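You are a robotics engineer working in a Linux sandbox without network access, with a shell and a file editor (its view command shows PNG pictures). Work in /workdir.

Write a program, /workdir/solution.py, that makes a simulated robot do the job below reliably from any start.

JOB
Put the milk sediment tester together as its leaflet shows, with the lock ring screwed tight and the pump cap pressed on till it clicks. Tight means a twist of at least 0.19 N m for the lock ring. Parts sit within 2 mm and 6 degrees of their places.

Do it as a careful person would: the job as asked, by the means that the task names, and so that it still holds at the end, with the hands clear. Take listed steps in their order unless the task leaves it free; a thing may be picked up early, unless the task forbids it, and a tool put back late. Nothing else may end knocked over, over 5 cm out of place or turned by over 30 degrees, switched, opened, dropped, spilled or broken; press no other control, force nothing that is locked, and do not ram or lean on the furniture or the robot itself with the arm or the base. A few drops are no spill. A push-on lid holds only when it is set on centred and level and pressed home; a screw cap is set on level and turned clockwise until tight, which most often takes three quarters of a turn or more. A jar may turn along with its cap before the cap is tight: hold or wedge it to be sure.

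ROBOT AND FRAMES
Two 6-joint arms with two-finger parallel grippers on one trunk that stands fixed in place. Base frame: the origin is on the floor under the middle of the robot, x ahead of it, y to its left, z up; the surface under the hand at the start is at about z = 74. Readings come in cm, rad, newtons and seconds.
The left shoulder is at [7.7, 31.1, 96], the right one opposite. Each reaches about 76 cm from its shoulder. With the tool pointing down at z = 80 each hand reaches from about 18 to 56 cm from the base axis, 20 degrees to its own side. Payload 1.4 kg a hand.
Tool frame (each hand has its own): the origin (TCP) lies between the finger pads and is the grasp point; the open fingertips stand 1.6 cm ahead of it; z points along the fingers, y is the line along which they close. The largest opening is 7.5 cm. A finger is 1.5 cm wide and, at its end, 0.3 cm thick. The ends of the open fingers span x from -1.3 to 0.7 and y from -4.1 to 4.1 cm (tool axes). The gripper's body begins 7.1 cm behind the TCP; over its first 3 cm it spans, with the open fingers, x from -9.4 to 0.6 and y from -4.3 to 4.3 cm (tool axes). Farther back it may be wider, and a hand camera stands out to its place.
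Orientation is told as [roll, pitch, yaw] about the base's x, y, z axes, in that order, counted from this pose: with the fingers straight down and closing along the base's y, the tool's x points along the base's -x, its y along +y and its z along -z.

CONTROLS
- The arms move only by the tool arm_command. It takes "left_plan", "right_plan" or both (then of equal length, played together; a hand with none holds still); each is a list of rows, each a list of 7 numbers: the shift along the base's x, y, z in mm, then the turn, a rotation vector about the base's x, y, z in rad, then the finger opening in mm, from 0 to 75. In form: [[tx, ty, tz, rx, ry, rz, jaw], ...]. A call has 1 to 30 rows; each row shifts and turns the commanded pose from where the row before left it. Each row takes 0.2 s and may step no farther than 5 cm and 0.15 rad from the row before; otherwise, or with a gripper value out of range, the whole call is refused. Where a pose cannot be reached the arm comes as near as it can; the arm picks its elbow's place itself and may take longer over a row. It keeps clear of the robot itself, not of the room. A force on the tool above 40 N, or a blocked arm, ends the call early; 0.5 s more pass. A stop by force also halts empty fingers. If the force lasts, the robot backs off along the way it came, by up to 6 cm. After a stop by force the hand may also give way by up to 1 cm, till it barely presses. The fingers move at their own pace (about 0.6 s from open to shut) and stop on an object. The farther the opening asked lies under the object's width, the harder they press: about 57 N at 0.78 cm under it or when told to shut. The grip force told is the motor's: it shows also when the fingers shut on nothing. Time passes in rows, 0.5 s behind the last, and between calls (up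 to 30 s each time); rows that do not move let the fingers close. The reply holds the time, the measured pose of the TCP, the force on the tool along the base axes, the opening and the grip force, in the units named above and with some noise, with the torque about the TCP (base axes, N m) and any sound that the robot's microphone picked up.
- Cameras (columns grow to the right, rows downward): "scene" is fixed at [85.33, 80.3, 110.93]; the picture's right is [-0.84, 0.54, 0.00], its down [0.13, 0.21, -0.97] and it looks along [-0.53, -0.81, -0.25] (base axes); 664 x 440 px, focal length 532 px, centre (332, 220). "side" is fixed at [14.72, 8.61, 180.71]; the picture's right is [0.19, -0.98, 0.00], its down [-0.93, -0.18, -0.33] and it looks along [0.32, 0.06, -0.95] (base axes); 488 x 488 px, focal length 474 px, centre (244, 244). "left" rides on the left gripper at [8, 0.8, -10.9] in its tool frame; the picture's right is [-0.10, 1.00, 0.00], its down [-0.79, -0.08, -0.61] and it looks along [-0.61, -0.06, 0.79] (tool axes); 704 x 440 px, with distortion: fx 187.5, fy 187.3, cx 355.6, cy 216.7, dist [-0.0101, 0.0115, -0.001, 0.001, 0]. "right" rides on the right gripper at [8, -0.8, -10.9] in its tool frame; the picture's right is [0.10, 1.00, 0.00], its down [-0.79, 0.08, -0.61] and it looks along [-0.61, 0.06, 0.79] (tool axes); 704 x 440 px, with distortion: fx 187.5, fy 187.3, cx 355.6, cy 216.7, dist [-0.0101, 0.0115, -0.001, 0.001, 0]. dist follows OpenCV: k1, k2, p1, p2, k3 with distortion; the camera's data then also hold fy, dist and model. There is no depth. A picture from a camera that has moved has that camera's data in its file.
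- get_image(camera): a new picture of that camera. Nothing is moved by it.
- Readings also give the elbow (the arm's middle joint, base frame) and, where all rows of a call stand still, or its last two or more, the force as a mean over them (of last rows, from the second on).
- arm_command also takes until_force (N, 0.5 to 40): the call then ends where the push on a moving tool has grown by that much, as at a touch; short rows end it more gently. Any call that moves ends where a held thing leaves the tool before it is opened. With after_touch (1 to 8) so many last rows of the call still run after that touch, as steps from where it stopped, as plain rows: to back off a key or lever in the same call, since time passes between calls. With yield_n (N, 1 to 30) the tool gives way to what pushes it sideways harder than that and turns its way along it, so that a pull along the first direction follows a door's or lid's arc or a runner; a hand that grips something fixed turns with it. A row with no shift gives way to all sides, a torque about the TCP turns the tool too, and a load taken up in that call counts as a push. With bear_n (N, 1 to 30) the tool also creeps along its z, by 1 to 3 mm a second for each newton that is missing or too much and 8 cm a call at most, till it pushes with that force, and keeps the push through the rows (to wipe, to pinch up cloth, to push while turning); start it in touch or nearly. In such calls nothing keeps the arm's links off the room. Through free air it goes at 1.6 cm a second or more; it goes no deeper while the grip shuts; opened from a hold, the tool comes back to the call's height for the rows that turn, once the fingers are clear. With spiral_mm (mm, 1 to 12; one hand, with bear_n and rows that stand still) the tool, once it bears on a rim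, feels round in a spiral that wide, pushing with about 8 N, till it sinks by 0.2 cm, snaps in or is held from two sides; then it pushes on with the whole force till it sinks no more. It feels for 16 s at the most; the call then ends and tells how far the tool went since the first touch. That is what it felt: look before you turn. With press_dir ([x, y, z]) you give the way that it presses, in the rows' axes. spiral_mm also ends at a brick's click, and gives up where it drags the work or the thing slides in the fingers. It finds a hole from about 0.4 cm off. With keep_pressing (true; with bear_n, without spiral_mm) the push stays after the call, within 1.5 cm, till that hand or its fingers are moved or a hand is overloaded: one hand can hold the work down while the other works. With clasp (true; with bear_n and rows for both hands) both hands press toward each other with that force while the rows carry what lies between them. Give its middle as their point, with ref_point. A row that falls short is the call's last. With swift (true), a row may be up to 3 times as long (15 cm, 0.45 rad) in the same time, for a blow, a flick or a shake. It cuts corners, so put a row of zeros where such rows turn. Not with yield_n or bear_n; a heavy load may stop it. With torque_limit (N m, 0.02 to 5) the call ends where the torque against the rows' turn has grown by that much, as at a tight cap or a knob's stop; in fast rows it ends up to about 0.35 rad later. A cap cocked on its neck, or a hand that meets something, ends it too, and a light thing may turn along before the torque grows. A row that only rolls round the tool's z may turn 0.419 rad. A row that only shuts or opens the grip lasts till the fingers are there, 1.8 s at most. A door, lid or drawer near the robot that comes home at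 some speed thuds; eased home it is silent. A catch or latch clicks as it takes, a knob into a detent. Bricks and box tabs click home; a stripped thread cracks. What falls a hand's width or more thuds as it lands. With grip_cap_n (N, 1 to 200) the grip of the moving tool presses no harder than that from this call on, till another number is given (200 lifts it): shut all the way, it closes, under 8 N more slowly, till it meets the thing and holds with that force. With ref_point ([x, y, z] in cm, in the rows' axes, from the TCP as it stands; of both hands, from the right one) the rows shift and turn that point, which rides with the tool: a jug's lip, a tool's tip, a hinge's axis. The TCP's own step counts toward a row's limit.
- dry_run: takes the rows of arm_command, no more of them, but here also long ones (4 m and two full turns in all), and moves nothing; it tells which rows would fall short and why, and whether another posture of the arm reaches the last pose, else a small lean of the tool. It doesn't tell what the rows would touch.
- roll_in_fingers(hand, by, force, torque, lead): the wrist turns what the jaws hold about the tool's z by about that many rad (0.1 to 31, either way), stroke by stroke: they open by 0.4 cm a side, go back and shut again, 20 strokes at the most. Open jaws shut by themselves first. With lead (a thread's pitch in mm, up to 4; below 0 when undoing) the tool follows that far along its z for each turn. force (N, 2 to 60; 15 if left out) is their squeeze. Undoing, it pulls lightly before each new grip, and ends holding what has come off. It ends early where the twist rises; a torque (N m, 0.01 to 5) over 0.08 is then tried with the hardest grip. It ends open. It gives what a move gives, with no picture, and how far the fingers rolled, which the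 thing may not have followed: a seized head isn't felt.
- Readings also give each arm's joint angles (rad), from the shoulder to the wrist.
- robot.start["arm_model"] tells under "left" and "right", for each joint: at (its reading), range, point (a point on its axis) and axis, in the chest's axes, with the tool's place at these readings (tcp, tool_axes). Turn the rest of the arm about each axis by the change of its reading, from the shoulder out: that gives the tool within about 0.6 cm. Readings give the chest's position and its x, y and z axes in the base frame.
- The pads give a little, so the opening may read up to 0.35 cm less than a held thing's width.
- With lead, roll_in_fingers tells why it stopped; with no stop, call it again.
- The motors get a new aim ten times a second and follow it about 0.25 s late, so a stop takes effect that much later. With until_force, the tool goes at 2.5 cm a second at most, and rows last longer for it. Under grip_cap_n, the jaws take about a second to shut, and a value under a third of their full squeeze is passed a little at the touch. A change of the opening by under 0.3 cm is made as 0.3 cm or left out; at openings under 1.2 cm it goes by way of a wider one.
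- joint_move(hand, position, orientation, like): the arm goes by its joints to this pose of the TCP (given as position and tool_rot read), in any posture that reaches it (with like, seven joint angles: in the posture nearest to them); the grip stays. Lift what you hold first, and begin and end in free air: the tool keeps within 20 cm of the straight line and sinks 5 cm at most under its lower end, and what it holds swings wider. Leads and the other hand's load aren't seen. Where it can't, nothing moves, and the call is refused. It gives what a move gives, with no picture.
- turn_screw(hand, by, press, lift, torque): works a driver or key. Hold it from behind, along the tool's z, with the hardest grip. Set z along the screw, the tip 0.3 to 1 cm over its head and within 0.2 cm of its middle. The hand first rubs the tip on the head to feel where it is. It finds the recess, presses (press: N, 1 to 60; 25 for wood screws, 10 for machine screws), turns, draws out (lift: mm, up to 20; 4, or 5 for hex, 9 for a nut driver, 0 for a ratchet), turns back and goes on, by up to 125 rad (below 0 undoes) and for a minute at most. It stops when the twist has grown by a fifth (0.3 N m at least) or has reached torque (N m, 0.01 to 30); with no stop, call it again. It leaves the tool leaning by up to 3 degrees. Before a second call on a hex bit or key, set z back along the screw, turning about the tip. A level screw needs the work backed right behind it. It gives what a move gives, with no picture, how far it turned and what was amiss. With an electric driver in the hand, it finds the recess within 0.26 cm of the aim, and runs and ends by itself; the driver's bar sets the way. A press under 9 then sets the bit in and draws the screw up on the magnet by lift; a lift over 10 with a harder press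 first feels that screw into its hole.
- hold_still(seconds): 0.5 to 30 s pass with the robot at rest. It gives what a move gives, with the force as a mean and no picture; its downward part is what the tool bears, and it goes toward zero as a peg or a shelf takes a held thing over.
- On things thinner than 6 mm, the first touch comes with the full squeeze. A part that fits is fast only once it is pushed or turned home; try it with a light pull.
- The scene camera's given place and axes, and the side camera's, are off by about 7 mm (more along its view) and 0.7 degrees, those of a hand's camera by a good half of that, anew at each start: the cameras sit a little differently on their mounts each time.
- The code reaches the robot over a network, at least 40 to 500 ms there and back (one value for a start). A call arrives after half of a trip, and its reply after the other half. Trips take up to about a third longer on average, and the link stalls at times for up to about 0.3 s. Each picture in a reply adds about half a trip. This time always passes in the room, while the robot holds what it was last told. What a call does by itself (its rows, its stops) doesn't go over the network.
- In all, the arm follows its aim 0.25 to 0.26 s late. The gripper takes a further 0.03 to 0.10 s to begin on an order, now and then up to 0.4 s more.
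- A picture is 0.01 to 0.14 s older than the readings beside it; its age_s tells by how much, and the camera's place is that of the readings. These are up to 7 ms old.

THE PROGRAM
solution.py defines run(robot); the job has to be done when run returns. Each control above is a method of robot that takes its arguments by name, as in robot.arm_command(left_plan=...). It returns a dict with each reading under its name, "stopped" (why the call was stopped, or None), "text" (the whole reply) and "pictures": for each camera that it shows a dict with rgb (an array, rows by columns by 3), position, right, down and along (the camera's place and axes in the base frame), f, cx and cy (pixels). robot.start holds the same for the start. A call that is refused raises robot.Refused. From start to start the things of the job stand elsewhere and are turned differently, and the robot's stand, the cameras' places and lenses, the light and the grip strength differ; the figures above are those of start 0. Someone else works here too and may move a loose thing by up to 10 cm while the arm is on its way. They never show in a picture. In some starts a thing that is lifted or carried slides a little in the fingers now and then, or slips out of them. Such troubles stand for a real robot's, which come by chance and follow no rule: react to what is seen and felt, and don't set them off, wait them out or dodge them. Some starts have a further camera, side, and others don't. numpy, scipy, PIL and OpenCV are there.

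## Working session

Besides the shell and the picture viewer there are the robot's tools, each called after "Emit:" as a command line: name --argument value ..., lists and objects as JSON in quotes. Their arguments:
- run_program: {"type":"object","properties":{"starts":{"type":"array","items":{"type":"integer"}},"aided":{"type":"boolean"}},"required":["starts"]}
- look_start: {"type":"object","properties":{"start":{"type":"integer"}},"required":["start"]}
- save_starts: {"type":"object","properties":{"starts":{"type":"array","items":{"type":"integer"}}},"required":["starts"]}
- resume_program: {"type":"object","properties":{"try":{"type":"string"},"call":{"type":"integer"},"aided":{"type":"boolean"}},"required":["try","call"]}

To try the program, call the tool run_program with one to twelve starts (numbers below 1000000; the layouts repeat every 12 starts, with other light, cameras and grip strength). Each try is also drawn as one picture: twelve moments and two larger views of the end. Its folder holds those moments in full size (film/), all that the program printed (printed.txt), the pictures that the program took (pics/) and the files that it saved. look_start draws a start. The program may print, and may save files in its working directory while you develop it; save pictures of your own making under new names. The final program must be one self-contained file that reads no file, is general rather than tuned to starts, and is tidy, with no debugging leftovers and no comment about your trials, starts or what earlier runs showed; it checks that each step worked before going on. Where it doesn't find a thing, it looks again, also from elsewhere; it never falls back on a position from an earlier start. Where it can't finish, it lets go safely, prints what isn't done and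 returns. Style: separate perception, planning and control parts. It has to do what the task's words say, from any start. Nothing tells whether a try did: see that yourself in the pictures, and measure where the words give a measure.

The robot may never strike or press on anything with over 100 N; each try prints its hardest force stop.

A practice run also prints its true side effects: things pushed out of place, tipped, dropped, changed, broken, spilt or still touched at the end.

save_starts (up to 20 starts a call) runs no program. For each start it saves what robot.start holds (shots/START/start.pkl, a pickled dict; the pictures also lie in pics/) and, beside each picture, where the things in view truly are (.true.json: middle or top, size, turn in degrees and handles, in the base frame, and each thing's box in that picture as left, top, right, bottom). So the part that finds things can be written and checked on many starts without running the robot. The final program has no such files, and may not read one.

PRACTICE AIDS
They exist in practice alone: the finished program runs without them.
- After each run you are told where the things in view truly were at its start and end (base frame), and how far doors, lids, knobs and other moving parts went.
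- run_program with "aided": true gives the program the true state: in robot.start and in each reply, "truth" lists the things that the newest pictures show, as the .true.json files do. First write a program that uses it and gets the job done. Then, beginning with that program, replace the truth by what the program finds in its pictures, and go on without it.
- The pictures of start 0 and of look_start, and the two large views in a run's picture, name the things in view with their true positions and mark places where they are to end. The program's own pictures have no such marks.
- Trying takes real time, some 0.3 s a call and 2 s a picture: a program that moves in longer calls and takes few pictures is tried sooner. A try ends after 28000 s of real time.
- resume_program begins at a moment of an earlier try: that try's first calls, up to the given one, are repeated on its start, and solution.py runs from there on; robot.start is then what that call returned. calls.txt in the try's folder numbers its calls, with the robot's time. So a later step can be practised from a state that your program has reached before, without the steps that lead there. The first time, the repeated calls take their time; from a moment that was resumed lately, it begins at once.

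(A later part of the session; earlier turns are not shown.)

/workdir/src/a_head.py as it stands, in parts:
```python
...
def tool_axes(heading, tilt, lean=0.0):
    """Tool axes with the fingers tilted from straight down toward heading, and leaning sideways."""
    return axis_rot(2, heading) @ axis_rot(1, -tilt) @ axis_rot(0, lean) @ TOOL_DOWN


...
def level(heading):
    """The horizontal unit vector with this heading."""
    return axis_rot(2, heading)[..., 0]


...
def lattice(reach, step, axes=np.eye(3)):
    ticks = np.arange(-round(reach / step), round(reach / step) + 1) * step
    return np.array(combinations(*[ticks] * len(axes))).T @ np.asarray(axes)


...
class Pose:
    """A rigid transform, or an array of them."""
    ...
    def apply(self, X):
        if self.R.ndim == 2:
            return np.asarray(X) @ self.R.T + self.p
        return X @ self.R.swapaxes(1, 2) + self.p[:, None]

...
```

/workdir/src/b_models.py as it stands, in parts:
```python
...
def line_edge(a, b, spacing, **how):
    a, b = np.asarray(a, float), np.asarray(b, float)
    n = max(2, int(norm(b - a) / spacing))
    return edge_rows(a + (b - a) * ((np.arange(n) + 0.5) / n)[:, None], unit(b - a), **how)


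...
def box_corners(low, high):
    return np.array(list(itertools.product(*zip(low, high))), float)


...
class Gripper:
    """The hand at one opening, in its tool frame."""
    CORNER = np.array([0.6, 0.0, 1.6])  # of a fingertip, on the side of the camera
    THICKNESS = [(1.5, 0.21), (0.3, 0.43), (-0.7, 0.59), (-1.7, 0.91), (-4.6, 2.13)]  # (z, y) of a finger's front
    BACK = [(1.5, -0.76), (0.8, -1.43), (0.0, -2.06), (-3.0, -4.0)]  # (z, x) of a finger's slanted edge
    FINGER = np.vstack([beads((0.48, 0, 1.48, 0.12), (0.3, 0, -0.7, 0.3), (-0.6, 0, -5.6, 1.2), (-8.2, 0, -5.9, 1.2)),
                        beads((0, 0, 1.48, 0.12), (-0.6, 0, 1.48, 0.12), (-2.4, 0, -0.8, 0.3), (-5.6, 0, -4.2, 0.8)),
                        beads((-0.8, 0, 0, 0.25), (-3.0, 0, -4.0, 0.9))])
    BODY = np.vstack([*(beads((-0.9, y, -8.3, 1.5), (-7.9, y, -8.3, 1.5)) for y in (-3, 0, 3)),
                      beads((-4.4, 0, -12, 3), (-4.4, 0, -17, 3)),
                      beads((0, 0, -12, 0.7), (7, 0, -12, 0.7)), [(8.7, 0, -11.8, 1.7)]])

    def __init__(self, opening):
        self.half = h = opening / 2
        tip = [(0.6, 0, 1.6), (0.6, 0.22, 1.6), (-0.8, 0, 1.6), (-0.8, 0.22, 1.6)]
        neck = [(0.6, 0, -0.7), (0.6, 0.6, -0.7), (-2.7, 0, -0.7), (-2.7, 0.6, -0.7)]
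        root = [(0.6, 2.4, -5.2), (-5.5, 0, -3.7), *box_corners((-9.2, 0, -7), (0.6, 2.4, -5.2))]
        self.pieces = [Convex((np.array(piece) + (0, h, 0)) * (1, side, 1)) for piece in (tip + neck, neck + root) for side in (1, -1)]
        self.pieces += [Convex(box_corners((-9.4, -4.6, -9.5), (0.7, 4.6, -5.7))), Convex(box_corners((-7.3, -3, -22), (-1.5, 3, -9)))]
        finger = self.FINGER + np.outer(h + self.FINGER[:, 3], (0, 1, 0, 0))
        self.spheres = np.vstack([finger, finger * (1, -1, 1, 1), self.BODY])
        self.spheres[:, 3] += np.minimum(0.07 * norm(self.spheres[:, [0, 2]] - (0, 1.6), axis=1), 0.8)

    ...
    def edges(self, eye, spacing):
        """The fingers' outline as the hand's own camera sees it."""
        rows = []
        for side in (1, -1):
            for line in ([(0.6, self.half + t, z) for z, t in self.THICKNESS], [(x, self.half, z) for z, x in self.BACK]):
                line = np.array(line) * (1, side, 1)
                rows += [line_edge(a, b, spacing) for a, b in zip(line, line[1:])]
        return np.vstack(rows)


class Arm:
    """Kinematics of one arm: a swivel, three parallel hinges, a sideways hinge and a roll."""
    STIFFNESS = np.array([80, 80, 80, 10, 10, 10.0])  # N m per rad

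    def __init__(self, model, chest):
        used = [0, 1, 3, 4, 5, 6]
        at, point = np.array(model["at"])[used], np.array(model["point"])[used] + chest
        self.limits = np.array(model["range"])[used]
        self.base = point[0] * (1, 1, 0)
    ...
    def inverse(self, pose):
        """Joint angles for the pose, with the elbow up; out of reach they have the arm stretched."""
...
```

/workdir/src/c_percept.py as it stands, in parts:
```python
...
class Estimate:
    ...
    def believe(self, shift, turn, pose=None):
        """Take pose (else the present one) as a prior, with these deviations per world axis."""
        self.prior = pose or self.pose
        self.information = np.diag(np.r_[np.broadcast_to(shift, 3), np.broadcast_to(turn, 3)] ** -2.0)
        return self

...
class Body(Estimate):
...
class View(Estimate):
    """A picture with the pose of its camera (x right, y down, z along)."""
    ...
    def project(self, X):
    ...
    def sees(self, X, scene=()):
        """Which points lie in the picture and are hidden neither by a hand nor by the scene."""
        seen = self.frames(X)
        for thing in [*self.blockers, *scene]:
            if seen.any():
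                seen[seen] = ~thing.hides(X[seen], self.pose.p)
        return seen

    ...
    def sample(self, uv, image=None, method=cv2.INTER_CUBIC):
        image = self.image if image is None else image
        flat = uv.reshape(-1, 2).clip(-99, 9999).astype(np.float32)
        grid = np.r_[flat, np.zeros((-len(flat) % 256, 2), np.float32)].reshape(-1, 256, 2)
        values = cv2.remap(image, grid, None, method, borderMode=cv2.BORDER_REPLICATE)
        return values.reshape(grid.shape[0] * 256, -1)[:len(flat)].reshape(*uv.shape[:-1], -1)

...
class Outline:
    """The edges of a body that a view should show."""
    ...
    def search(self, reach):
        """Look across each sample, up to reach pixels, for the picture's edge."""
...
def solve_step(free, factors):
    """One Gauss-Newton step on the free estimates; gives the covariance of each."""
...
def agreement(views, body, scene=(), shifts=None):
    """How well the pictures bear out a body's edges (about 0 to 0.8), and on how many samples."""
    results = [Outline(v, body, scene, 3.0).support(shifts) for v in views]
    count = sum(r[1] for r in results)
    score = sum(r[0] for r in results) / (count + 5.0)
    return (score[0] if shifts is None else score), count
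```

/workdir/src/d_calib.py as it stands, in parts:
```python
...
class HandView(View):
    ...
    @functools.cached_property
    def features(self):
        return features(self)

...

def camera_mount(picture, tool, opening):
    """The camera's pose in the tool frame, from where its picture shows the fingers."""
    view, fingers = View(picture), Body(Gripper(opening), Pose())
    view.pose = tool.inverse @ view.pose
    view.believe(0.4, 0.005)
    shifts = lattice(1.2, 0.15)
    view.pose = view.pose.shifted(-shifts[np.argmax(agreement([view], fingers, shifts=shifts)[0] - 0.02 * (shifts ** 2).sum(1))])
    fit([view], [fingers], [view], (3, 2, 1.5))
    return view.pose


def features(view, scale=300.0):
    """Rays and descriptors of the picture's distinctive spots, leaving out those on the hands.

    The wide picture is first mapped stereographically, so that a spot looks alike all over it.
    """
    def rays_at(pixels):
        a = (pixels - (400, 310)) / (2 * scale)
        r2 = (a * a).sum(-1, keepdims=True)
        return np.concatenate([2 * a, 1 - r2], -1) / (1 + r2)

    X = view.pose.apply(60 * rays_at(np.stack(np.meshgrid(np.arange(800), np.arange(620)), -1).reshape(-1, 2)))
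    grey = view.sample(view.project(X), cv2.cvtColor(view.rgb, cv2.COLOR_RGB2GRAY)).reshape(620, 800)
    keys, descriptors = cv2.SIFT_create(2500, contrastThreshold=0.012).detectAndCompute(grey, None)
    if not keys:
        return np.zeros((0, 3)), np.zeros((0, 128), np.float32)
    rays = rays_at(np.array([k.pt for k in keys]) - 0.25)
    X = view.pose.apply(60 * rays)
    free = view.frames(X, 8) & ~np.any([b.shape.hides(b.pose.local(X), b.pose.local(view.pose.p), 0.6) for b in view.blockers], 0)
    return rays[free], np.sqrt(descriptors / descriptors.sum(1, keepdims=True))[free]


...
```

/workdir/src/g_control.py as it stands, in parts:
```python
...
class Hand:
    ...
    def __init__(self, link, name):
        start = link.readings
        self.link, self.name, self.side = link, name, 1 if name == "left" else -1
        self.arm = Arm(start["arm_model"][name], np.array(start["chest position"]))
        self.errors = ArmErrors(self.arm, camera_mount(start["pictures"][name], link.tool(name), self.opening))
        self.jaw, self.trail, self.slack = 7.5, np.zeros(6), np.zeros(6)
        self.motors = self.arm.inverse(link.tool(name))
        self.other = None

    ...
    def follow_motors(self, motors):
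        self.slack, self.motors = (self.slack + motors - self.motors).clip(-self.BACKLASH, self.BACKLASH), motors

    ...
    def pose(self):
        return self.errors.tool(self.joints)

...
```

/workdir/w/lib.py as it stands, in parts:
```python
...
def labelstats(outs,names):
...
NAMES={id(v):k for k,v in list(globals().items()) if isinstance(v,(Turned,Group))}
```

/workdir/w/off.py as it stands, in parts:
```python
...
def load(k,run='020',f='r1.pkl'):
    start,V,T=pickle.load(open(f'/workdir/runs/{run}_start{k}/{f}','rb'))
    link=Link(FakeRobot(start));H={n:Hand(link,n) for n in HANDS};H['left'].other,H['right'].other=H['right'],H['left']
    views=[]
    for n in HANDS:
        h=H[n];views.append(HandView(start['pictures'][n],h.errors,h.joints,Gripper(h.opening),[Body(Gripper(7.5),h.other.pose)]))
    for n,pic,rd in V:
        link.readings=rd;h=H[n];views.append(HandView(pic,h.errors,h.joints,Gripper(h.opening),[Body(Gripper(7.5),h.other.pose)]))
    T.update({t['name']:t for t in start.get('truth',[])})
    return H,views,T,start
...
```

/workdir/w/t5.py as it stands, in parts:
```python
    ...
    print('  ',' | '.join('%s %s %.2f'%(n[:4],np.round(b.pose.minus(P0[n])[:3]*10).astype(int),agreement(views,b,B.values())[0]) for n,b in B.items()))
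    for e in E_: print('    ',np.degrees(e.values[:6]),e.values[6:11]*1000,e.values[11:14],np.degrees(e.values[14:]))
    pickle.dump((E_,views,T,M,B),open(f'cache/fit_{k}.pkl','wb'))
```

```bash
cd /workdir; python - <<'E'
s=open('src/b_models.py').read()
i=s.index('    THICKNESS = [');j=s.index('    FINGER = np.vstack')
s=s[:i]+'''    OUTLINE = ([(0.6, 0.29, 1.5), (0.6, 0.51, 0.3), (0.6, 0.67, -0.7), (0.6, 1.0, -1.7), (0.6, 2.22, -4.6)],
               [(-0.6, 0.02, 1.5), (-1.23, 0.01, 0.8), (-1.98, 0.03, 0), (-4.68, 0.21, -3)],
               [(0.6, 0.06, 1.6), (0.6, 0.18, 1.6)])  # of a finger: its outer edge, its inner edge and its tip
'''+s[j:]
i=s.index('        rows = []\n        for side in (1, -1):\n            for line in');j=s.index('class Arm:')
s=s[:i]+'''        lines = [(np.array(line) + (0, self.half, 0)) * (1, side, 1) for line in self.OUTLINE for side in (1, -1)]
        return np.vstack([line_edge(a, b, spacing) for line in lines for a, b in zip(line, line[1:])])


'''+s[j:]
s=s.replace('''        tip = [(0.6, 0, 1.6), (0.6, 0.22, 1.6), (-0.8, 0, 1.6), (-0.8, 0.22, 1.6)]
        neck = [(0.6, 0, -0.7), (0.6, 0.6, -0.7), (-2.7, 0, -0.7), (-2.7, 0.6, -0.7)]
        root = [(0.6, 2.4, -5.2), (-5.5, 0, -3.7), *box_corners((-9.2, 0, -7), (0.6, 2.4, -5.2))]''','''        tip = box_corners((-0.65, 0, 1.55), (0.6, 0.28, 1.6))
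        neck = box_corners((-2.7, 0.05, -0.75), (0.6, 0.68, -0.7))
        root = [(-5.5, 0.2, -3.7), *box_corners((-9.2, 0.2, -7), (0.6, 2.5, -5.2))]''').replace('for piece in (tip + neck, neck + root)','for piece in ([*tip, *neck], [*neck, *root])')
open('src/b_models.py','w').write(s)
s=open('src/d_calib.py').read()
i=s.index('def camera_mount');j=s.index('def features')
s=s[:i]+'''def camera_mount(shots):
    """The camera's pose in the tool frame, from where it sees the fingers. shots: (picture, tool, opening)."""
    views, fingers = [View(picture) for picture, _, _ in shots], Body(None, Pose()).believe(0.4, 0.005)
    shifts = lattice(1.2, 0.15)
    merit = -0.02 * (shifts ** 2).sum(1)
    for view, (_, tool, opening) in zip(views, shots):
        view.pose, fingers.shape = tool.inverse @ view.pose, Gripper(opening)
        merit += agreement([view], fingers, shifts=shifts)[0] / len(shots)
    fingers.pose = Pose(shifts[merit.argmax()])
    for reach in (3, 2, 1.5):
        outlines = []
        for view, (_, _, opening) in zip(views, shots):
            fingers.shape = Gripper(opening)
            outlines.append(Outline(view, fingers))
            outlines[-1].search(reach)
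        for _ in range(3):
            solve_step([fingers], outlines)
    return fingers.pose.inverse @ views[0].pose


'''+s[j:]
open('src/d_calib.py','w').write(s)
s=open('src/g_control.py').read()
s=s.replace('camera_mount(start["pictures"][name], link.tool(name), self.opening)','camera_mount([(start["pictures"][name], link.tool(name), self.opening)])')
open('src/g_control.py','w').write(s)
s=open('w/off.py').read()
s=s.replace("    for n,pic,rd in V:\n","    for n,h in H.items(): h.follow_motors(h.arm.inverse(Pose((29,33*h.side,99),tool_axes(0,deg(12)))))\n    for n,pic,rd in V:\n")
open('w/off.py','w').write(s)
E
cd w; rm cache/020_*; sed -i 's/^    for e in E_: print/    if k<4:\n      for e in E_: print/; s/np.degrees(e.values\[14:\]))/np.degrees(e.values[14:17]),e.values[17:])/' t5.py
python t5.py 0 2 4 6 8 10 > o1.txt & python t5.py 1 3 5 7 9 11 > o2.txt; wait; cat o1.txt o2.txt
```

```text
Traceback (most recent call last):
Traceback (most recent call last):
  File "/workdir/w/t5.py", line 1, in <module>
    from off import *
  File "/workdir/w/off.py", line 1, in <module>
    from lib import *
  File "/workdir/w/lib.py", line 3, in <module>
    for _f in sorted(glob.glob('/workdir/src/*.py')): exec(compile(open(_f).read(),_f,'exec'))
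                                                           ~~~~~~~^^^^^^^^^^^^^^^^^^^^^^^^^^^
  File "/workdir/src/d_calib.py", line 114
    @property
             ^
IndentationError: unindent does not match any outer indentation level
  File "/workdir/w/t5.py", line 1, in <module>
    from off import *
  File "/workdir/w/off.py", line 1, in <module>
    from lib import *
  File "/workdir/w/lib.py", line 3, in <module>
    for _f in sorted(glob.glob('/workdir/src/*.py')): exec(compile(open(_f).read(),_f,'exec'))
                                                           ~~~~~~~^^^^^^^^^^^^^^^^^^^^^^^^^^^
  File "/workdir/src/d_calib.py", line 114
    @property
             ^
IndentationError: unindent does not match any outer indentation level
```

```bash
cd /workdir; python - <<'E'
s=open('src/d_calib.py').read()
a=s.index('def camera_mount');b=s.index('def features(self):');c=s.index('def camera_mount',b);d=s.index('def features(view')
s=s[:a]+s[a:b]+s[d:]
open('src/d_calib.py','w').write(s)
E
cd w; python t5.py 0 2 4 6 8 10 > o1.txt & python t5.py 1 3 5 7 9 11 > o2.txt; wait; cat o1.txt o2.txt
```

```text
Traceback (most recent call last):
  File "/workdir/w/t5.py", line 3, in <module>
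    E_,views,T,M,start=calibrated(k)
                       ~~~~~~~~~~^^^
  File "/workdir/w/off.py", line 28, in calibrated
    H,views,T,start=load(k,run,f);views=views[2:]
                    ~~~~^^^^^^^^^
  File "/workdir/w/off.py", line 8, in load
    link=Link(FakeRobot(start));H={n:Hand(link,n) for n in HANDS};H['left'].other,H['right'].other=H['right'],H['left']
                                     ~~~~^^^^^^^^
  File "/workdir/src/g_control.py", line 40, in __init__
    self.errors = ArmErrors(self.arm, camera_mount([(start["pictures"][name], link.tool(name), self.opening)]))
                                      ^^^^^^^^^^^^
NameError: name 'camera_mount' is not defined
Traceback (most recent call last):
  File "/workdir/w/t5.py", line 3, in <module>
    E_,views,T,M,start=calibrated(k)
                       ~~~~~~~~~~^^^
  File "/workdir/w/off.py", line 28, in calibrated
    H,views,T,start=load(k,run,f);views=views[2:]
                    ~~~~^^^^^^^^^
  File "/workdir/w/off.py", line 8, in load
    link=Link(FakeRobot(start));H={n:Hand(link,n) for n in HANDS};H['left'].other,H['right'].other=H['right'],H['left']
                                     ~~~~^^^^^^^^
  File "/workdir/src/g_control.py", line 40, in __init__
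    self.errors = ArmErrors(self.arm, camera_mount([(start["pictures"][name], link.tool(name), self.opening)]))
                                      ^^^^^^^^^^^^
NameError: name 'camera_mount' is not defined
```

```bash
cd /workdir; grep -n "^def \|^class \|    def " src/d_calib.py; sed -n 55,120p src/d_calib.py
```

```text
7:class ArmErrors(Estimate):
14:    def __init__(self, arm, mount):
22:    def error(self):
25:    def step(self, delta):
29:    def tool_offset(self):
32:    def bend(self, q, with_play=True):
36:    def tool(self, q, with_play=True):
40:    def readings_for(self, pose):
44:    def keep(self):
48:    def note_play(self, view):
56:class HandView(View):
59:    def __init__(self, picture, errors, joints, gripper, others):
66:    def features(self):
70:    def tool(self):
74:    def blockers(self):
77:    def linearise(self):
91:def features(view, scale=300.0):
96:    def rays_at(pixels):
112:class Matches:
116:    def __init__(self, first, second, tolerance):
131:    def __len__(self):
134:    def select(self, which):
137:    def misses(self):
147:    def linearise(self):

class HandView(View):
    """A picture from a hand's camera, posed by the arm's readings. It ties the camera to the arm."""

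    def __init__(self, picture, errors, joints, gripper, others):
        super().__init__(picture)
        self.errors, self.joints, self.gripper, self.others = errors, joints, gripper, others
        self.pose = errors.tool(joints) @ errors.mount
        self.firmness = 1.0  # less where a load may bend the arm

    def features(self):
        return features(self)

    @property
    def tool(self):
        return self.pose @ self.errors.mount.inverse

    @property
    def blockers(self):
        return [Body(self.gripper, self.tool), *self.others]

    def linearise(self):
        errors, q = self.errors, self.joints
        tool = errors.tool(q, False)
        camera = tool @ errors.mount
        Jq = errors.arm.jacobian(q + errors.values[:6], camera.p - errors.base_shift @ errors.values)
        Jt = np.block([[tool.R, np.cross(tool.R.T, camera.p - tool.p).T], [np.zeros((3, 3)), tool.R]])
        J = np.c_[np.eye(6), -Jq, -(Jq * errors.arm.weight_torques(q))[:, 1:], -Jt, np.zeros((6, 3))]
        J[:3, 6:] -= errors.base_shift
        W = np.linalg.inv((Jq * errors.PLAY ** 2) @ Jq.T + np.diag(np.repeat([0.025, 0.0006], 3) ** 2))
        miss = self.pose.minus(camera)
        W = self.firmness * W / np.sqrt(1 + miss @ W @ miss / 40)
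        return [self, errors], J.T @ W @ J, J.T @ W @ miss


def features(view, scale=300.0):
    """Rays and descriptors of the picture's distinctive spots, leaving out those on the hands.

    The wide picture is first mapped stereographically, so that a spot looks alike all over it.
    """
    def rays_at(pixels):
        a = (pixels - (400, 310)) / (2 * scale)
        r2 = (a * a).sum(-1, keepdims=True)
        return np.concatenate([2 * a, 1 - r2], -1) / (1 + r2)

    X = view.pose.apply(60 * rays_at(np.stack(np.meshgrid(np.arange(800), np.arange(620)), -1).reshape(-1, 2)))
    grey = view.sample(view.project(X), cv2.cvtColor(view.rgb, cv2.COLOR_RGB2GRAY)).reshape(620, 800)
    keys, descriptors = cv2.SIFT_create(2500, contrastThreshold=0.012).detectAndCompute(grey, None)
    if not keys:
        return np.zeros((0, 3)), np.zeros((0, 128), np.float32)
    rays = rays_at(np.array([k.pt for k in keys]) - 0.25)
    X = view.pose.apply(60 * rays)
    free = view.frames(X, 8) & ~np.any([b.shape.hides(b.pose.local(X), b.pose.local(view.pose.p), 0.6) for b in view.blockers], 0)
    return rays[free], np.sqrt(descriptors / descriptors.sum(1, keepdims=True))[free]


class Matches:
    """Spots of the room that two views share: the rays to each must lie in one plane with both cameras."""
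    NOISE = 0.0025  # rad

    def __init__(self, first, second, tolerance):
        self.views, self.tolerance = [first, second], tolerance
        (a, one), (b, other) = first.features, second.features
        self.rays = a[:0], b[:0]
        if min(len(a), len(b)) < 20 or norm(first.pose.p - second.pose.p) < 2:
```

```bash
cd /workdir; python - <<'E'
s=open('src/d_calib.py').read()
s=s.replace('def features(view, scale','''def camera_mount(shots):
    """The camera's pose in the tool frame, from where it sees the fingers. shots: (picture, tool, opening)."""
    views, fingers = [View(picture) for picture, _, _ in shots], Body(None, Pose()).believe(0.4, 0.005)
    shifts = lattice(1.2, 0.15)
    merit = -0.02 * (shifts ** 2).sum(1)
    for view, (_, tool, opening) in zip(views, shots):
        view.pose, fingers.shape = tool.inverse @ view.pose, Gripper(opening)
        merit += agreement([view], fingers, shifts=shifts)[0] / len(shots)
    fingers.pose = Pose(shifts[merit.argmax()])
    for reach in (3, 2, 1.5):
        outlines = []
        for view, (_, _, opening) in zip(views, shots):
            fingers.shape = Gripper(opening)
            outlines.append(Outline(view, fingers))
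            outlines[-1].search(reach)
        for _ in range(3):
            solve_step([fingers], outlines)
    return fingers.pose.inverse @ views[0].pose


def features(view, scale''')
open('src/d_calib.py','w').write(s)
E
cd w; python t5.py 0 2 4 6 8 10 > o1.txt & python t5.py 1 3 5 7 9 11 > o2.txt; wait; cat o1.txt o2.txt
```

```text
start 0 med 0.67 edge mad 0.30 play [0.25 0.15 0.21 0.08 0.09 0.09] yaw 0.20
   foot [-7  1  0] 0.71 | tray [-7  1  0] 0.65 | drai [-1  0  0] 0.54 | siev [-1 -1  0] 0.50 | seal [-1 -1  0] 0.72 | filt [-1 -1  0] 0.84 | test [ 0 -1  2] 0.33 | lock [ 0 -2  1] 0.80 | pump [ 0 -2 -1] 0.70
     [ 0.17  0.   -0.15 -1.07 -0.1   0.08] [0.66 0.25 6.39 0.21 0.  ] [ 0.02  0.02 -0.09] [ 0.07 -0.24 -0.01] [-0.08 -0.04  0.18]
     [-0.39 -0.04 -0.18  1.45 -1.88  5.71] [ 0.98  0.1   8.51 -4.74  0.01] [ 0.03  0.01 -0.09] [-0.01 -0.4   0.04] [0.08 0.04 0.21]
start 2 med 0.72 edge mad 0.32 play [0.22 0.16 0.23 0.09 0.07 0.06] yaw 0.07
   foot [-1  0  0] 0.72 | tray [0 0 0] 0.71 | drai [0 0 0] 0.67 | seal [0 1 0] 0.68 | filt [0 0 0] 0.86 | test [0 1 1] 0.30 | lock [-1  0  1] 0.81 | pump [-1  0 -1] 0.63
     [-0.05  0.05 -0.24  1.13 -0.26 -0.11] [ 0.57  0.12  7.91 -1.01 -0.01] [-0.01 -0.01 -0.03] [ 0.02 -0.35  0.01] [-0.02  0.12  0.18]
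     [-0.03  0.12 -0.11 -0.9   0.44 -4.56] [ 0.67  0.19  7.88 -4.47 -0.01] [ 0.02  0.08 -0.07] [ 0.07 -0.44 -0.08] [ 0.02 -0.12  0.21]
start 4 med 0.86 edge mad 0.33 play [0.21 0.16 0.22 0.05 0.08 0.03] yaw 0.17
   foot [-1  0  0] 0.67 | tray [0 0 0] 0.70 | drai [-1  0  0] 0.56 | siev [0 0 0] 0.62 | seal [0 0 0] 0.74 | filt [-1  0  0] 0.86 | test [0 0 1] 0.33 | lock [-1  0  1] 0.77 | pump [-3 -1  0] 0.61
start 6 med 0.64 edge mad 0.29 play [0.24 0.2  0.25 0.08 0.1  0.11] yaw -0.02
   foot [0 1 0] 0.72 | tray [0 1 0] 0.74 | drai [0 0 0] 0.49 | siev [0 0 0] 0.65 | seal [0 0 0] 0.54 | filt [ 0  1 -1] 0.87 | test [0 1 1] 0.31 | lock [0 1 1] 0.80 | pump [ 1  1 -1] 0.66
start 8 med 0.76 edge mad 0.34 play [0.22 0.11 0.22 0.08 0.09 0.07] yaw -0.18
   foot [-2 -1  0] 0.63 | tray [-5 -1  0] 0.60 | drai [-1 -1  0] 0.55 | seal [ 0 -1 -1] 0.70 | filt [-1 -1  0] 0.80 | test [-1 -1  1] 0.35 | lock [-1 -1  1] 0.80 | pump [-3 -1  0] 0.69
start 10 med 0.78 edge mad 0.33 play [0.21 0.14 0.26 0.07 0.09 0.06] yaw -0.05
   foot [-1  0  0] 0.72 | tray [ 1 -1  0] 0.65 | drai [0 0 1] 0.75 | seal [1 0 0] 0.68 | filt [0 0 0] 0.86 | test [ 0 -1  0] 0.21 | lock [-2  0  1] 0.78 | pump [-1  0 -1] 0.67
start 1 med 0.69 edge mad 0.36 play [0.13 0.13 0.31 0.06 0.06 0.05] yaw 0.27
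   foot [-1  1  0] 0.72 | tray [-1  0  0] 0.65 | drai [-2  0  0] 0.55 | seal [-1  0  0] 0.67 | filt [ 0  0 -1] 0.88 | test [1 0 1] 0.28 | lock [0 1 1] 0.81 | pump [-1 -1 -1] 0.73
     [ 0.15  0.1  -0.19 -2.05 -0.85 -2.37] [ 0.81  0.19  7.58 -1.92 -0.03] [ 0.07 -0.03 -0.1 ] [ 0.08 -0.47  0.  ] [-0.04  0.03  0.14]
     [-0.26 -0.08 -0.19 -0.4  -1.24  0.6 ] [ 0.91  0.08  8.03 -1.26 -0.01] [ 0.02  0.1  -0.04] [ 0.03 -0.43 -0.06] [ 0.04 -0.03  0.24]
start 3 med 0.70 edge mad 0.30 play [0.29 0.14 0.22 0.09 0.08 0.06] yaw -0.08
   foot [0 1 0] 0.70 | tray [1 1 0] 0.70 | drai [1 1 0] 0.57 | siev [1 1 0] 0.58 | seal [1 1 0] 0.71 | filt [1 1 0] 0.85 | test [0 1 1] 0.32 | lock [0 0 0] 0.78 | pump [ 2  0 -1] 0.62
     [ 0.13 -0.04 -0.38 -1.7   0.58  1.17] [ 0.6  -0.1   6.96 -0.81  0.  ] [ 0.01  0.02 -0.05] [-0.12 -0.29  0.  ] [0.08 0.12 0.15]
     [ 0.07  0.28 -0.32  0.6   1.31 -3.02] [ 1.06  0.1  10.45 -5.18  0.  ] [ 0.04  0.07 -0.09] [-0.05 -0.37 -0.06] [-0.08 -0.12  0.28]
start 5 med 0.73 edge mad 0.35 play [0.23 0.18 0.27 0.08 0.1  0.06] yaw 0.25
   foot [-1  0  0] 0.71 | tray [-4  0  0] 0.71 | drai [-1  0  0] 0.48 | siev [-2  0  0] 0.62 | seal [-2  0  0] 0.71 | filt [-1  0  0] 0.82 | test [0 0 1] 0.26 | lock [-1  0  1] 0.80 | pump [-1  0 -1] 0.62
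start 7 med 0.77 edge mad 0.31 play [0.16 0.19 0.22 0.07 0.07 0.04] yaw 0.00
   foot [-1  0  0] 0.72 | tray [0 0 0] 0.68 | drai [0 0 0] 0.52 | siev [-1  0  0] 0.60 | seal [0 0 0] 0.71 | filt [ 0  0 -1] 0.87 | test [-1  0  2] 0.30 | lock [-1  0  0] 0.75 | pump [-2 -1 -1] 0.71
start 9 med 0.72 edge mad 0.28 play [0.26 0.17 0.3  0.08 0.1  0.09] yaw -0.08
   foot [-1 -1  0] 0.74 | tray [ 0 -1  0] 0.73 | drai [ 0 -1  1] 0.73 | siev [ 0 -2  0] 0.58 | seal [-2 -1  0] 0.56 | filt [ 0 -1 -1] 0.83 | test [-1 -1  1] 0.35 | lock [-1 -1  1] 0.80 | pump [-1 -1 -1] 0.60
start 11 med 0.71 edge mad 0.36 play [0.2  0.19 0.14 0.06 0.07 0.07] yaw 0.37
   foot [-1  0  0] 0.69 | tray [0 0 0] 0.61 | drai [0 0 0] 0.63 | seal [1 0 0] 0.70 | filt [0 0 0] 0.89 | test [0 0 1] 0.32 | lock [-1  0 -1] 0.73 | pump [ 1  0 -2] 0.57
```

```bash
cd /workdir/w; cat > t13.py <<'E'
from off import *
def ring(r,z,n=12): return level(np.arange(n)*2*np.pi/n)*r+UP*z
PR={'foot':lattice(2.5,1.25,np.eye(3)[:2])+UP*1.5,'tray':np.array([(x,y,.6) for x in(-9.5,-3.5,3.5) for y in(-3,0,3)]),'drain insert':ring(1.6,1.7),'sieve disc':ring(1,.8),'seal ring':ring(2.03,.7),'filter pad':ring(1,.3),'tester barrel':ring(1.9,.55),'lock ring':ring(2.6,2.5),'pump cap':ring(1.2,5.65)}
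ims=[];C={n:[] for n in [*PR,'bench','tape','rawbench']}
for k in range(12):
    E_,views,T,M,B=pickle.load(open(f'cache/fit_{k}.pkl','rb'))
    for v in views:
        G=B['foot'].pose.apply(lattice(1,.05,[(12,0,0),(0,30,0)])-[3,0,0]);s=v.sees(G,B.values());bench=np.median(v.sample(v.project(G[s])),0);C['rawbench'].append(bench[None])
        C['bench'].append(v.sample(v.project(G[s]))[::20]/bench)
        for n,P in PR.items():
            if n in B:
                X=B[n].pose.apply(P);s=v.sees(X,[b for b in B.values() if b is not B[n]])
                if s.any(): C[n].append(v.sample(v.project(X[s]))/bench)
im=np.full((700,1400,3),255,np.uint8)
for j,(n,c) in enumerate(C.items()):
    if not c: continue
    c=np.vstack(c).clip(0.02);f=np.c_[np.log(c[:,0]/c[:,1]),np.log(c[:,2]/c[:,1]),np.log(c.mean(1))]
    print('%14s'%n,len(c),np.percentile(f,[10,25,50,75,90],axis=0).T.round(2).tolist(), (np.median(c,0)*np.median(np.vstack(C['rawbench']),0)).round())
E
python t13.py
```

```text
          foot 3471 [[-0.55, -0.45, -0.25, -0.12, -0.04], [0.09, 0.11, 0.14, 0.15, 0.17], [-1.03, -0.85, -0.58, -0.32, -0.14]] [50. 78. 79.]
          tray 1104 [[0.11, 0.12, 0.13, 0.15, 0.16], [0.1, 0.12, 0.13, 0.14, 0.15], [-0.52, -0.35, -0.25, -0.16, -0.08]] [93. 95. 96.]
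  drain insert 1491 [[0.13, 0.16, 0.17, 0.19, 0.2], [0.07, 0.08, 0.09, 0.1, 0.11], [0.13, 0.37, 0.47, 0.55, 0.61]] [199. 196. 191.]
    sieve disc 969 [[0.16, 0.17, 0.18, 0.19, 0.2], [0.07, 0.08, 0.09, 0.09, 0.1], [0.17, 0.29, 0.43, 0.56, 0.63]] [191. 188. 182.]
     seal ring 1417 [[-0.86, -0.66, -0.41, -0.11, 0.0], [0.5, 0.68, 0.94, 1.06, 1.17], [-1.26, -1.04, -0.77, -0.37, -0.14]] [24. 44. 98.]
    filter pad 1652 [[0.13, 0.18, 0.2, 0.21, 0.22], [-0.04, -0.03, -0.02, -0.01, 0.0], [0.47, 0.51, 0.55, 0.59, 0.63]] [227. 217. 188.]
 tester barrel 1367 [[0.1, 0.12, 0.14, 0.17, 0.18], [0.06, 0.08, 0.09, 0.1, 0.11], [-0.07, 0.06, 0.26, 0.49, 0.63]] [159. 162. 157.]
     lock ring 1420 [[0.2, 0.23, 0.29, 0.37, 0.46], [-1.92, -1.46, -1.07, -0.75, -0.52], [-1.72, -1.11, -0.9, -0.59, 0.06]] [69. 62. 18.]
      pump cap 1336 [[0.9, 1.1, 1.19, 1.25, 1.3], [-0.23, -0.16, -0.1, -0.05, 0.0], [-1.08, -0.84, -0.55, -0.37, -0.26]] [122.  45.  36.]
         bench 6683 [[-0.03, -0.01, 0.01, 0.03, 0.06], [-0.03, -0.01, 0.0, 0.02, 0.04], [-0.2, -0.07, -0.0, 0.07, 0.15]] [114. 134. 118.]
      rawbench 144 [[-0.2, -0.19, -0.16, -0.13, -0.1], [-0.17, -0.15, -0.12, -0.1, -0.09], [4.61, 4.71, 4.81, 4.9, 5.0]] [13098. 17949. 14089.]
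```

```bash
cd /workdir/w; cat > t14.py <<'E'
from off import *
outs=[]
for k in range(12):
    E_,views,T,M,B=pickle.load(open(f'cache/fit_{k}.pkl','rb'))
    o=[Outline(v,b,B.values()) for v in views for b in B.values()];o=[x for x in o if len(x.points)>3]
    for x in o: x.search(2)
    for x in o: x.body.shape=x.body.shape
    outs+=o;NAMES.update({id(b.shape):n[:6] for n,b in B.items()})
labelstats(outs,NAMES)
E
python t14.py
```

```text
('drain ', 0) 4468 dr,dz mm [0.13 0.  ] mad px 0.14 trust 0.97
('drain ', 1) 3625 dr,dz mm [ 0.17 -0.47] mad px 0.44 trust 0.90
('drain ', 2) 2288 dr,dz mm [-0.12  0.09] mad px 0.22 trust 0.86
('drain ', 3) 1111 dr,dz mm [-0.02  0.43] mad px 0.40 trust 0.79
('drain ', 4) 1283 dr,dz mm [ 0.04 -1.08] mad px 0.45 trust 0.97
('drain ', 5) 10 dr,dz mm [-0.14 -0.03] mad px 0.62 trust 0.90
('drain ', 40) 611 dr,dz mm [-0.19 -0.  ] mad px 0.20 trust 0.95
('drain ', 41) 53 dr,dz mm [0.21 0.  ] mad px 0.46 trust 0.73
('filter', 0) 4210 dr,dz mm [ 0.04 -0.14] mad px 0.14 trust 0.99
('filter', 1) 2063 dr,dz mm [-0.3  1.2] mad px 0.46 trust 0.98
('filter', 40) 552 dr,dz mm [-0.15  0.  ] mad px 0.12 trust 0.99
('foot', 0) 2758 dr,dz mm [-0.12 -0.03] mad px 0.15 trust 0.93
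('foot', 1) 1494 dr,dz mm [ 0.35 -0.28] mad px 0.15 trust 0.94
('foot', 3) 3136 dr,dz mm [-0.37 -0.76] mad px 0.58 trust 0.96
('foot', 4) 3963 dr,dz mm [-0.04 -0.14] mad px 0.17 trust 0.81
('foot', 6) 3145 dr,dz mm [ 0.04 -1.66] mad px 0.19 trust 0.99
('foot', 7) 4048 dr,dz mm [-0.04 -0.37] mad px 0.24 trust 0.91
('foot', 100) 1628 dr,dz mm [ 0.67 -0.3 ] mad px 0.25 trust 0.88
('foot', 101) 966 dr,dz mm [ 0.15 -0.5 ] mad px 0.39 trust 0.81
('foot', 102) 1256 dr,dz mm [ 0.1 -0. ] mad px 0.25 trust 0.96
('foot', 103) 1951 dr,dz mm [0.89 0.05] mad px 0.12 trust 0.97
('foot', 104) 2155 dr,dz mm [-0.53  0.32] mad px 0.31 trust 0.54
('foot', 200) 4445 dr,dz mm [0.53 0.26] mad px 0.25 trust 0.98
('foot', 201) 3078 dr,dz mm [-0.24  0.02] mad px 0.28 trust 0.99
('foot', 240) 1149 dr,dz mm [0.26 0.  ] mad px 0.52 trust 0.89
('lock r', 0) 5402 dr,dz mm [ 0.26 -0.12] mad px 0.21 trust 0.94
('lock r', 1) 3818 dr,dz mm [-0.67  0.  ] mad px 0.23 trust 0.98
('lock r', 2) 2653 dr,dz mm [0.18 0.42] mad px 0.13 trust 0.87
('lock r', 3) 401 dr,dz mm [ 0.36 -0.01] mad px 0.53 trust 0.52
('lock r', 40) 2517 dr,dz mm [0.29 0.  ] mad px 0.22 trust 0.93
('pump c', 0) 3134 dr,dz mm [-0.27  0.18] mad px 0.33 trust 0.90
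('pump c', 1) 2634 dr,dz mm [-0.37 -0.03] mad px 0.45 trust 0.76
('pump c', 2) 1695 dr,dz mm [ 0.38 -0.05] mad px 0.94 trust 0.83
('pump c', 40) 996 dr,dz mm [-0.37  0.  ] mad px 0.40 trust 0.84
('pump c', 60) 3834 dr,dz mm [ 0.03 -0.29] mad px 0.34 trust 0.85
('seal r', 0) 4273 dr,dz mm [-0.08 -0.48] mad px 0.41 trust 0.90
('seal r', 1) 3414 dr,dz mm [-0.1  -0.17] mad px 0.29 trust 0.93
('seal r', 2) 2067 dr,dz mm [-0.14  0.47] mad px 0.17 trust 0.92
('seal r', 3) 1193 dr,dz mm [-0.04  0.52] mad px 0.20 trust 0.83
('seal r', 40) 735 dr,dz mm [-0.04  0.  ] mad px 0.25 trust 0.89
('sieve ', 0) 2168 dr,dz mm [ 0.31 -0.1 ] mad px 0.14 trust 0.97
('sieve ', 1) 1114 dr,dz mm [0.02 0.3 ] mad px 0.23 trust 0.72
('sieve ', 40) 345 dr,dz mm [-0.12  0.  ] mad px 0.46 trust 0.94
('tester', 0) 4420 dr,dz mm [-0.12 -0.04] mad px 0.16 trust 0.91
('tester', 1) 2528 dr,dz mm [0.07 0.27] mad px 0.15 trust 0.93
('tester', 2) 2175 dr,dz mm [-0.38  0.81] mad px 0.74 trust 0.95
('tester', 3) 69 dr,dz mm [-0.03 -0.04] mad px 1.00 trust 0.91
('tester', 4) 3516 dr,dz mm [-0.03 -0.33] mad px 0.50 trust 0.79
('tester', 20) 3698 dr,dz mm [-0.02 -0.05] mad px 0.22 trust 0.58
('tester', 21) 3656 dr,dz mm [-0.02 -0.02] mad px 0.20 trust 0.60
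('tester', 22) 3641 dr,dz mm [-0.02  0.02] mad px 0.19 trust 0.62
('tester', 23) 3606 dr,dz mm [-0.02  0.05] mad px 0.19 trust 0.63
('tester', 40) 454 dr,dz mm [-0.29  0.  ] mad px 0.22 trust 0.91
('tester', 41) 5533 dr,dz mm [ 0.07 -0.  ] mad px 0.53 trust 0.66
('tray', 0) 6328 dr,dz mm [ 0.36 -0.46] mad px 0.13 trust 0.85
('tray', 1) 1477 dr,dz mm [-0.26  0.01] mad px 0.18 trust 0.85
('tray', 3) 6231 dr,dz mm [0.2  0.45] mad px 0.10 trust 0.95
('tray', 4) 2377 dr,dz mm [0.31 0.45] mad px 0.18 trust 0.87
('tray', 6) 6300 dr,dz mm [-0.01  0.36] mad px 0.33 trust 0.93
('tray', 7) 2370 dr,dz mm [-0.42 -0.19] mad px 0.24 trust 0.91
('tray', 140) 317 dr,dz mm [0.29 0.  ] mad px 0.54 trust 0.76
('tray', 240) 604 dr,dz mm [0.29 0.  ] mad px 0.43 trust 0.73
('tray', 300) 3991 dr,dz mm [-0.27 -0.69] mad px 0.34 trust 0.91
('tray', 301) 2990 dr,dz mm [0.26 0.89] mad px 0.28 trust 0.97
('tray', 340) 908 dr,dz mm [ 0.3 -0. ] mad px 0.43 trust 0.84
```

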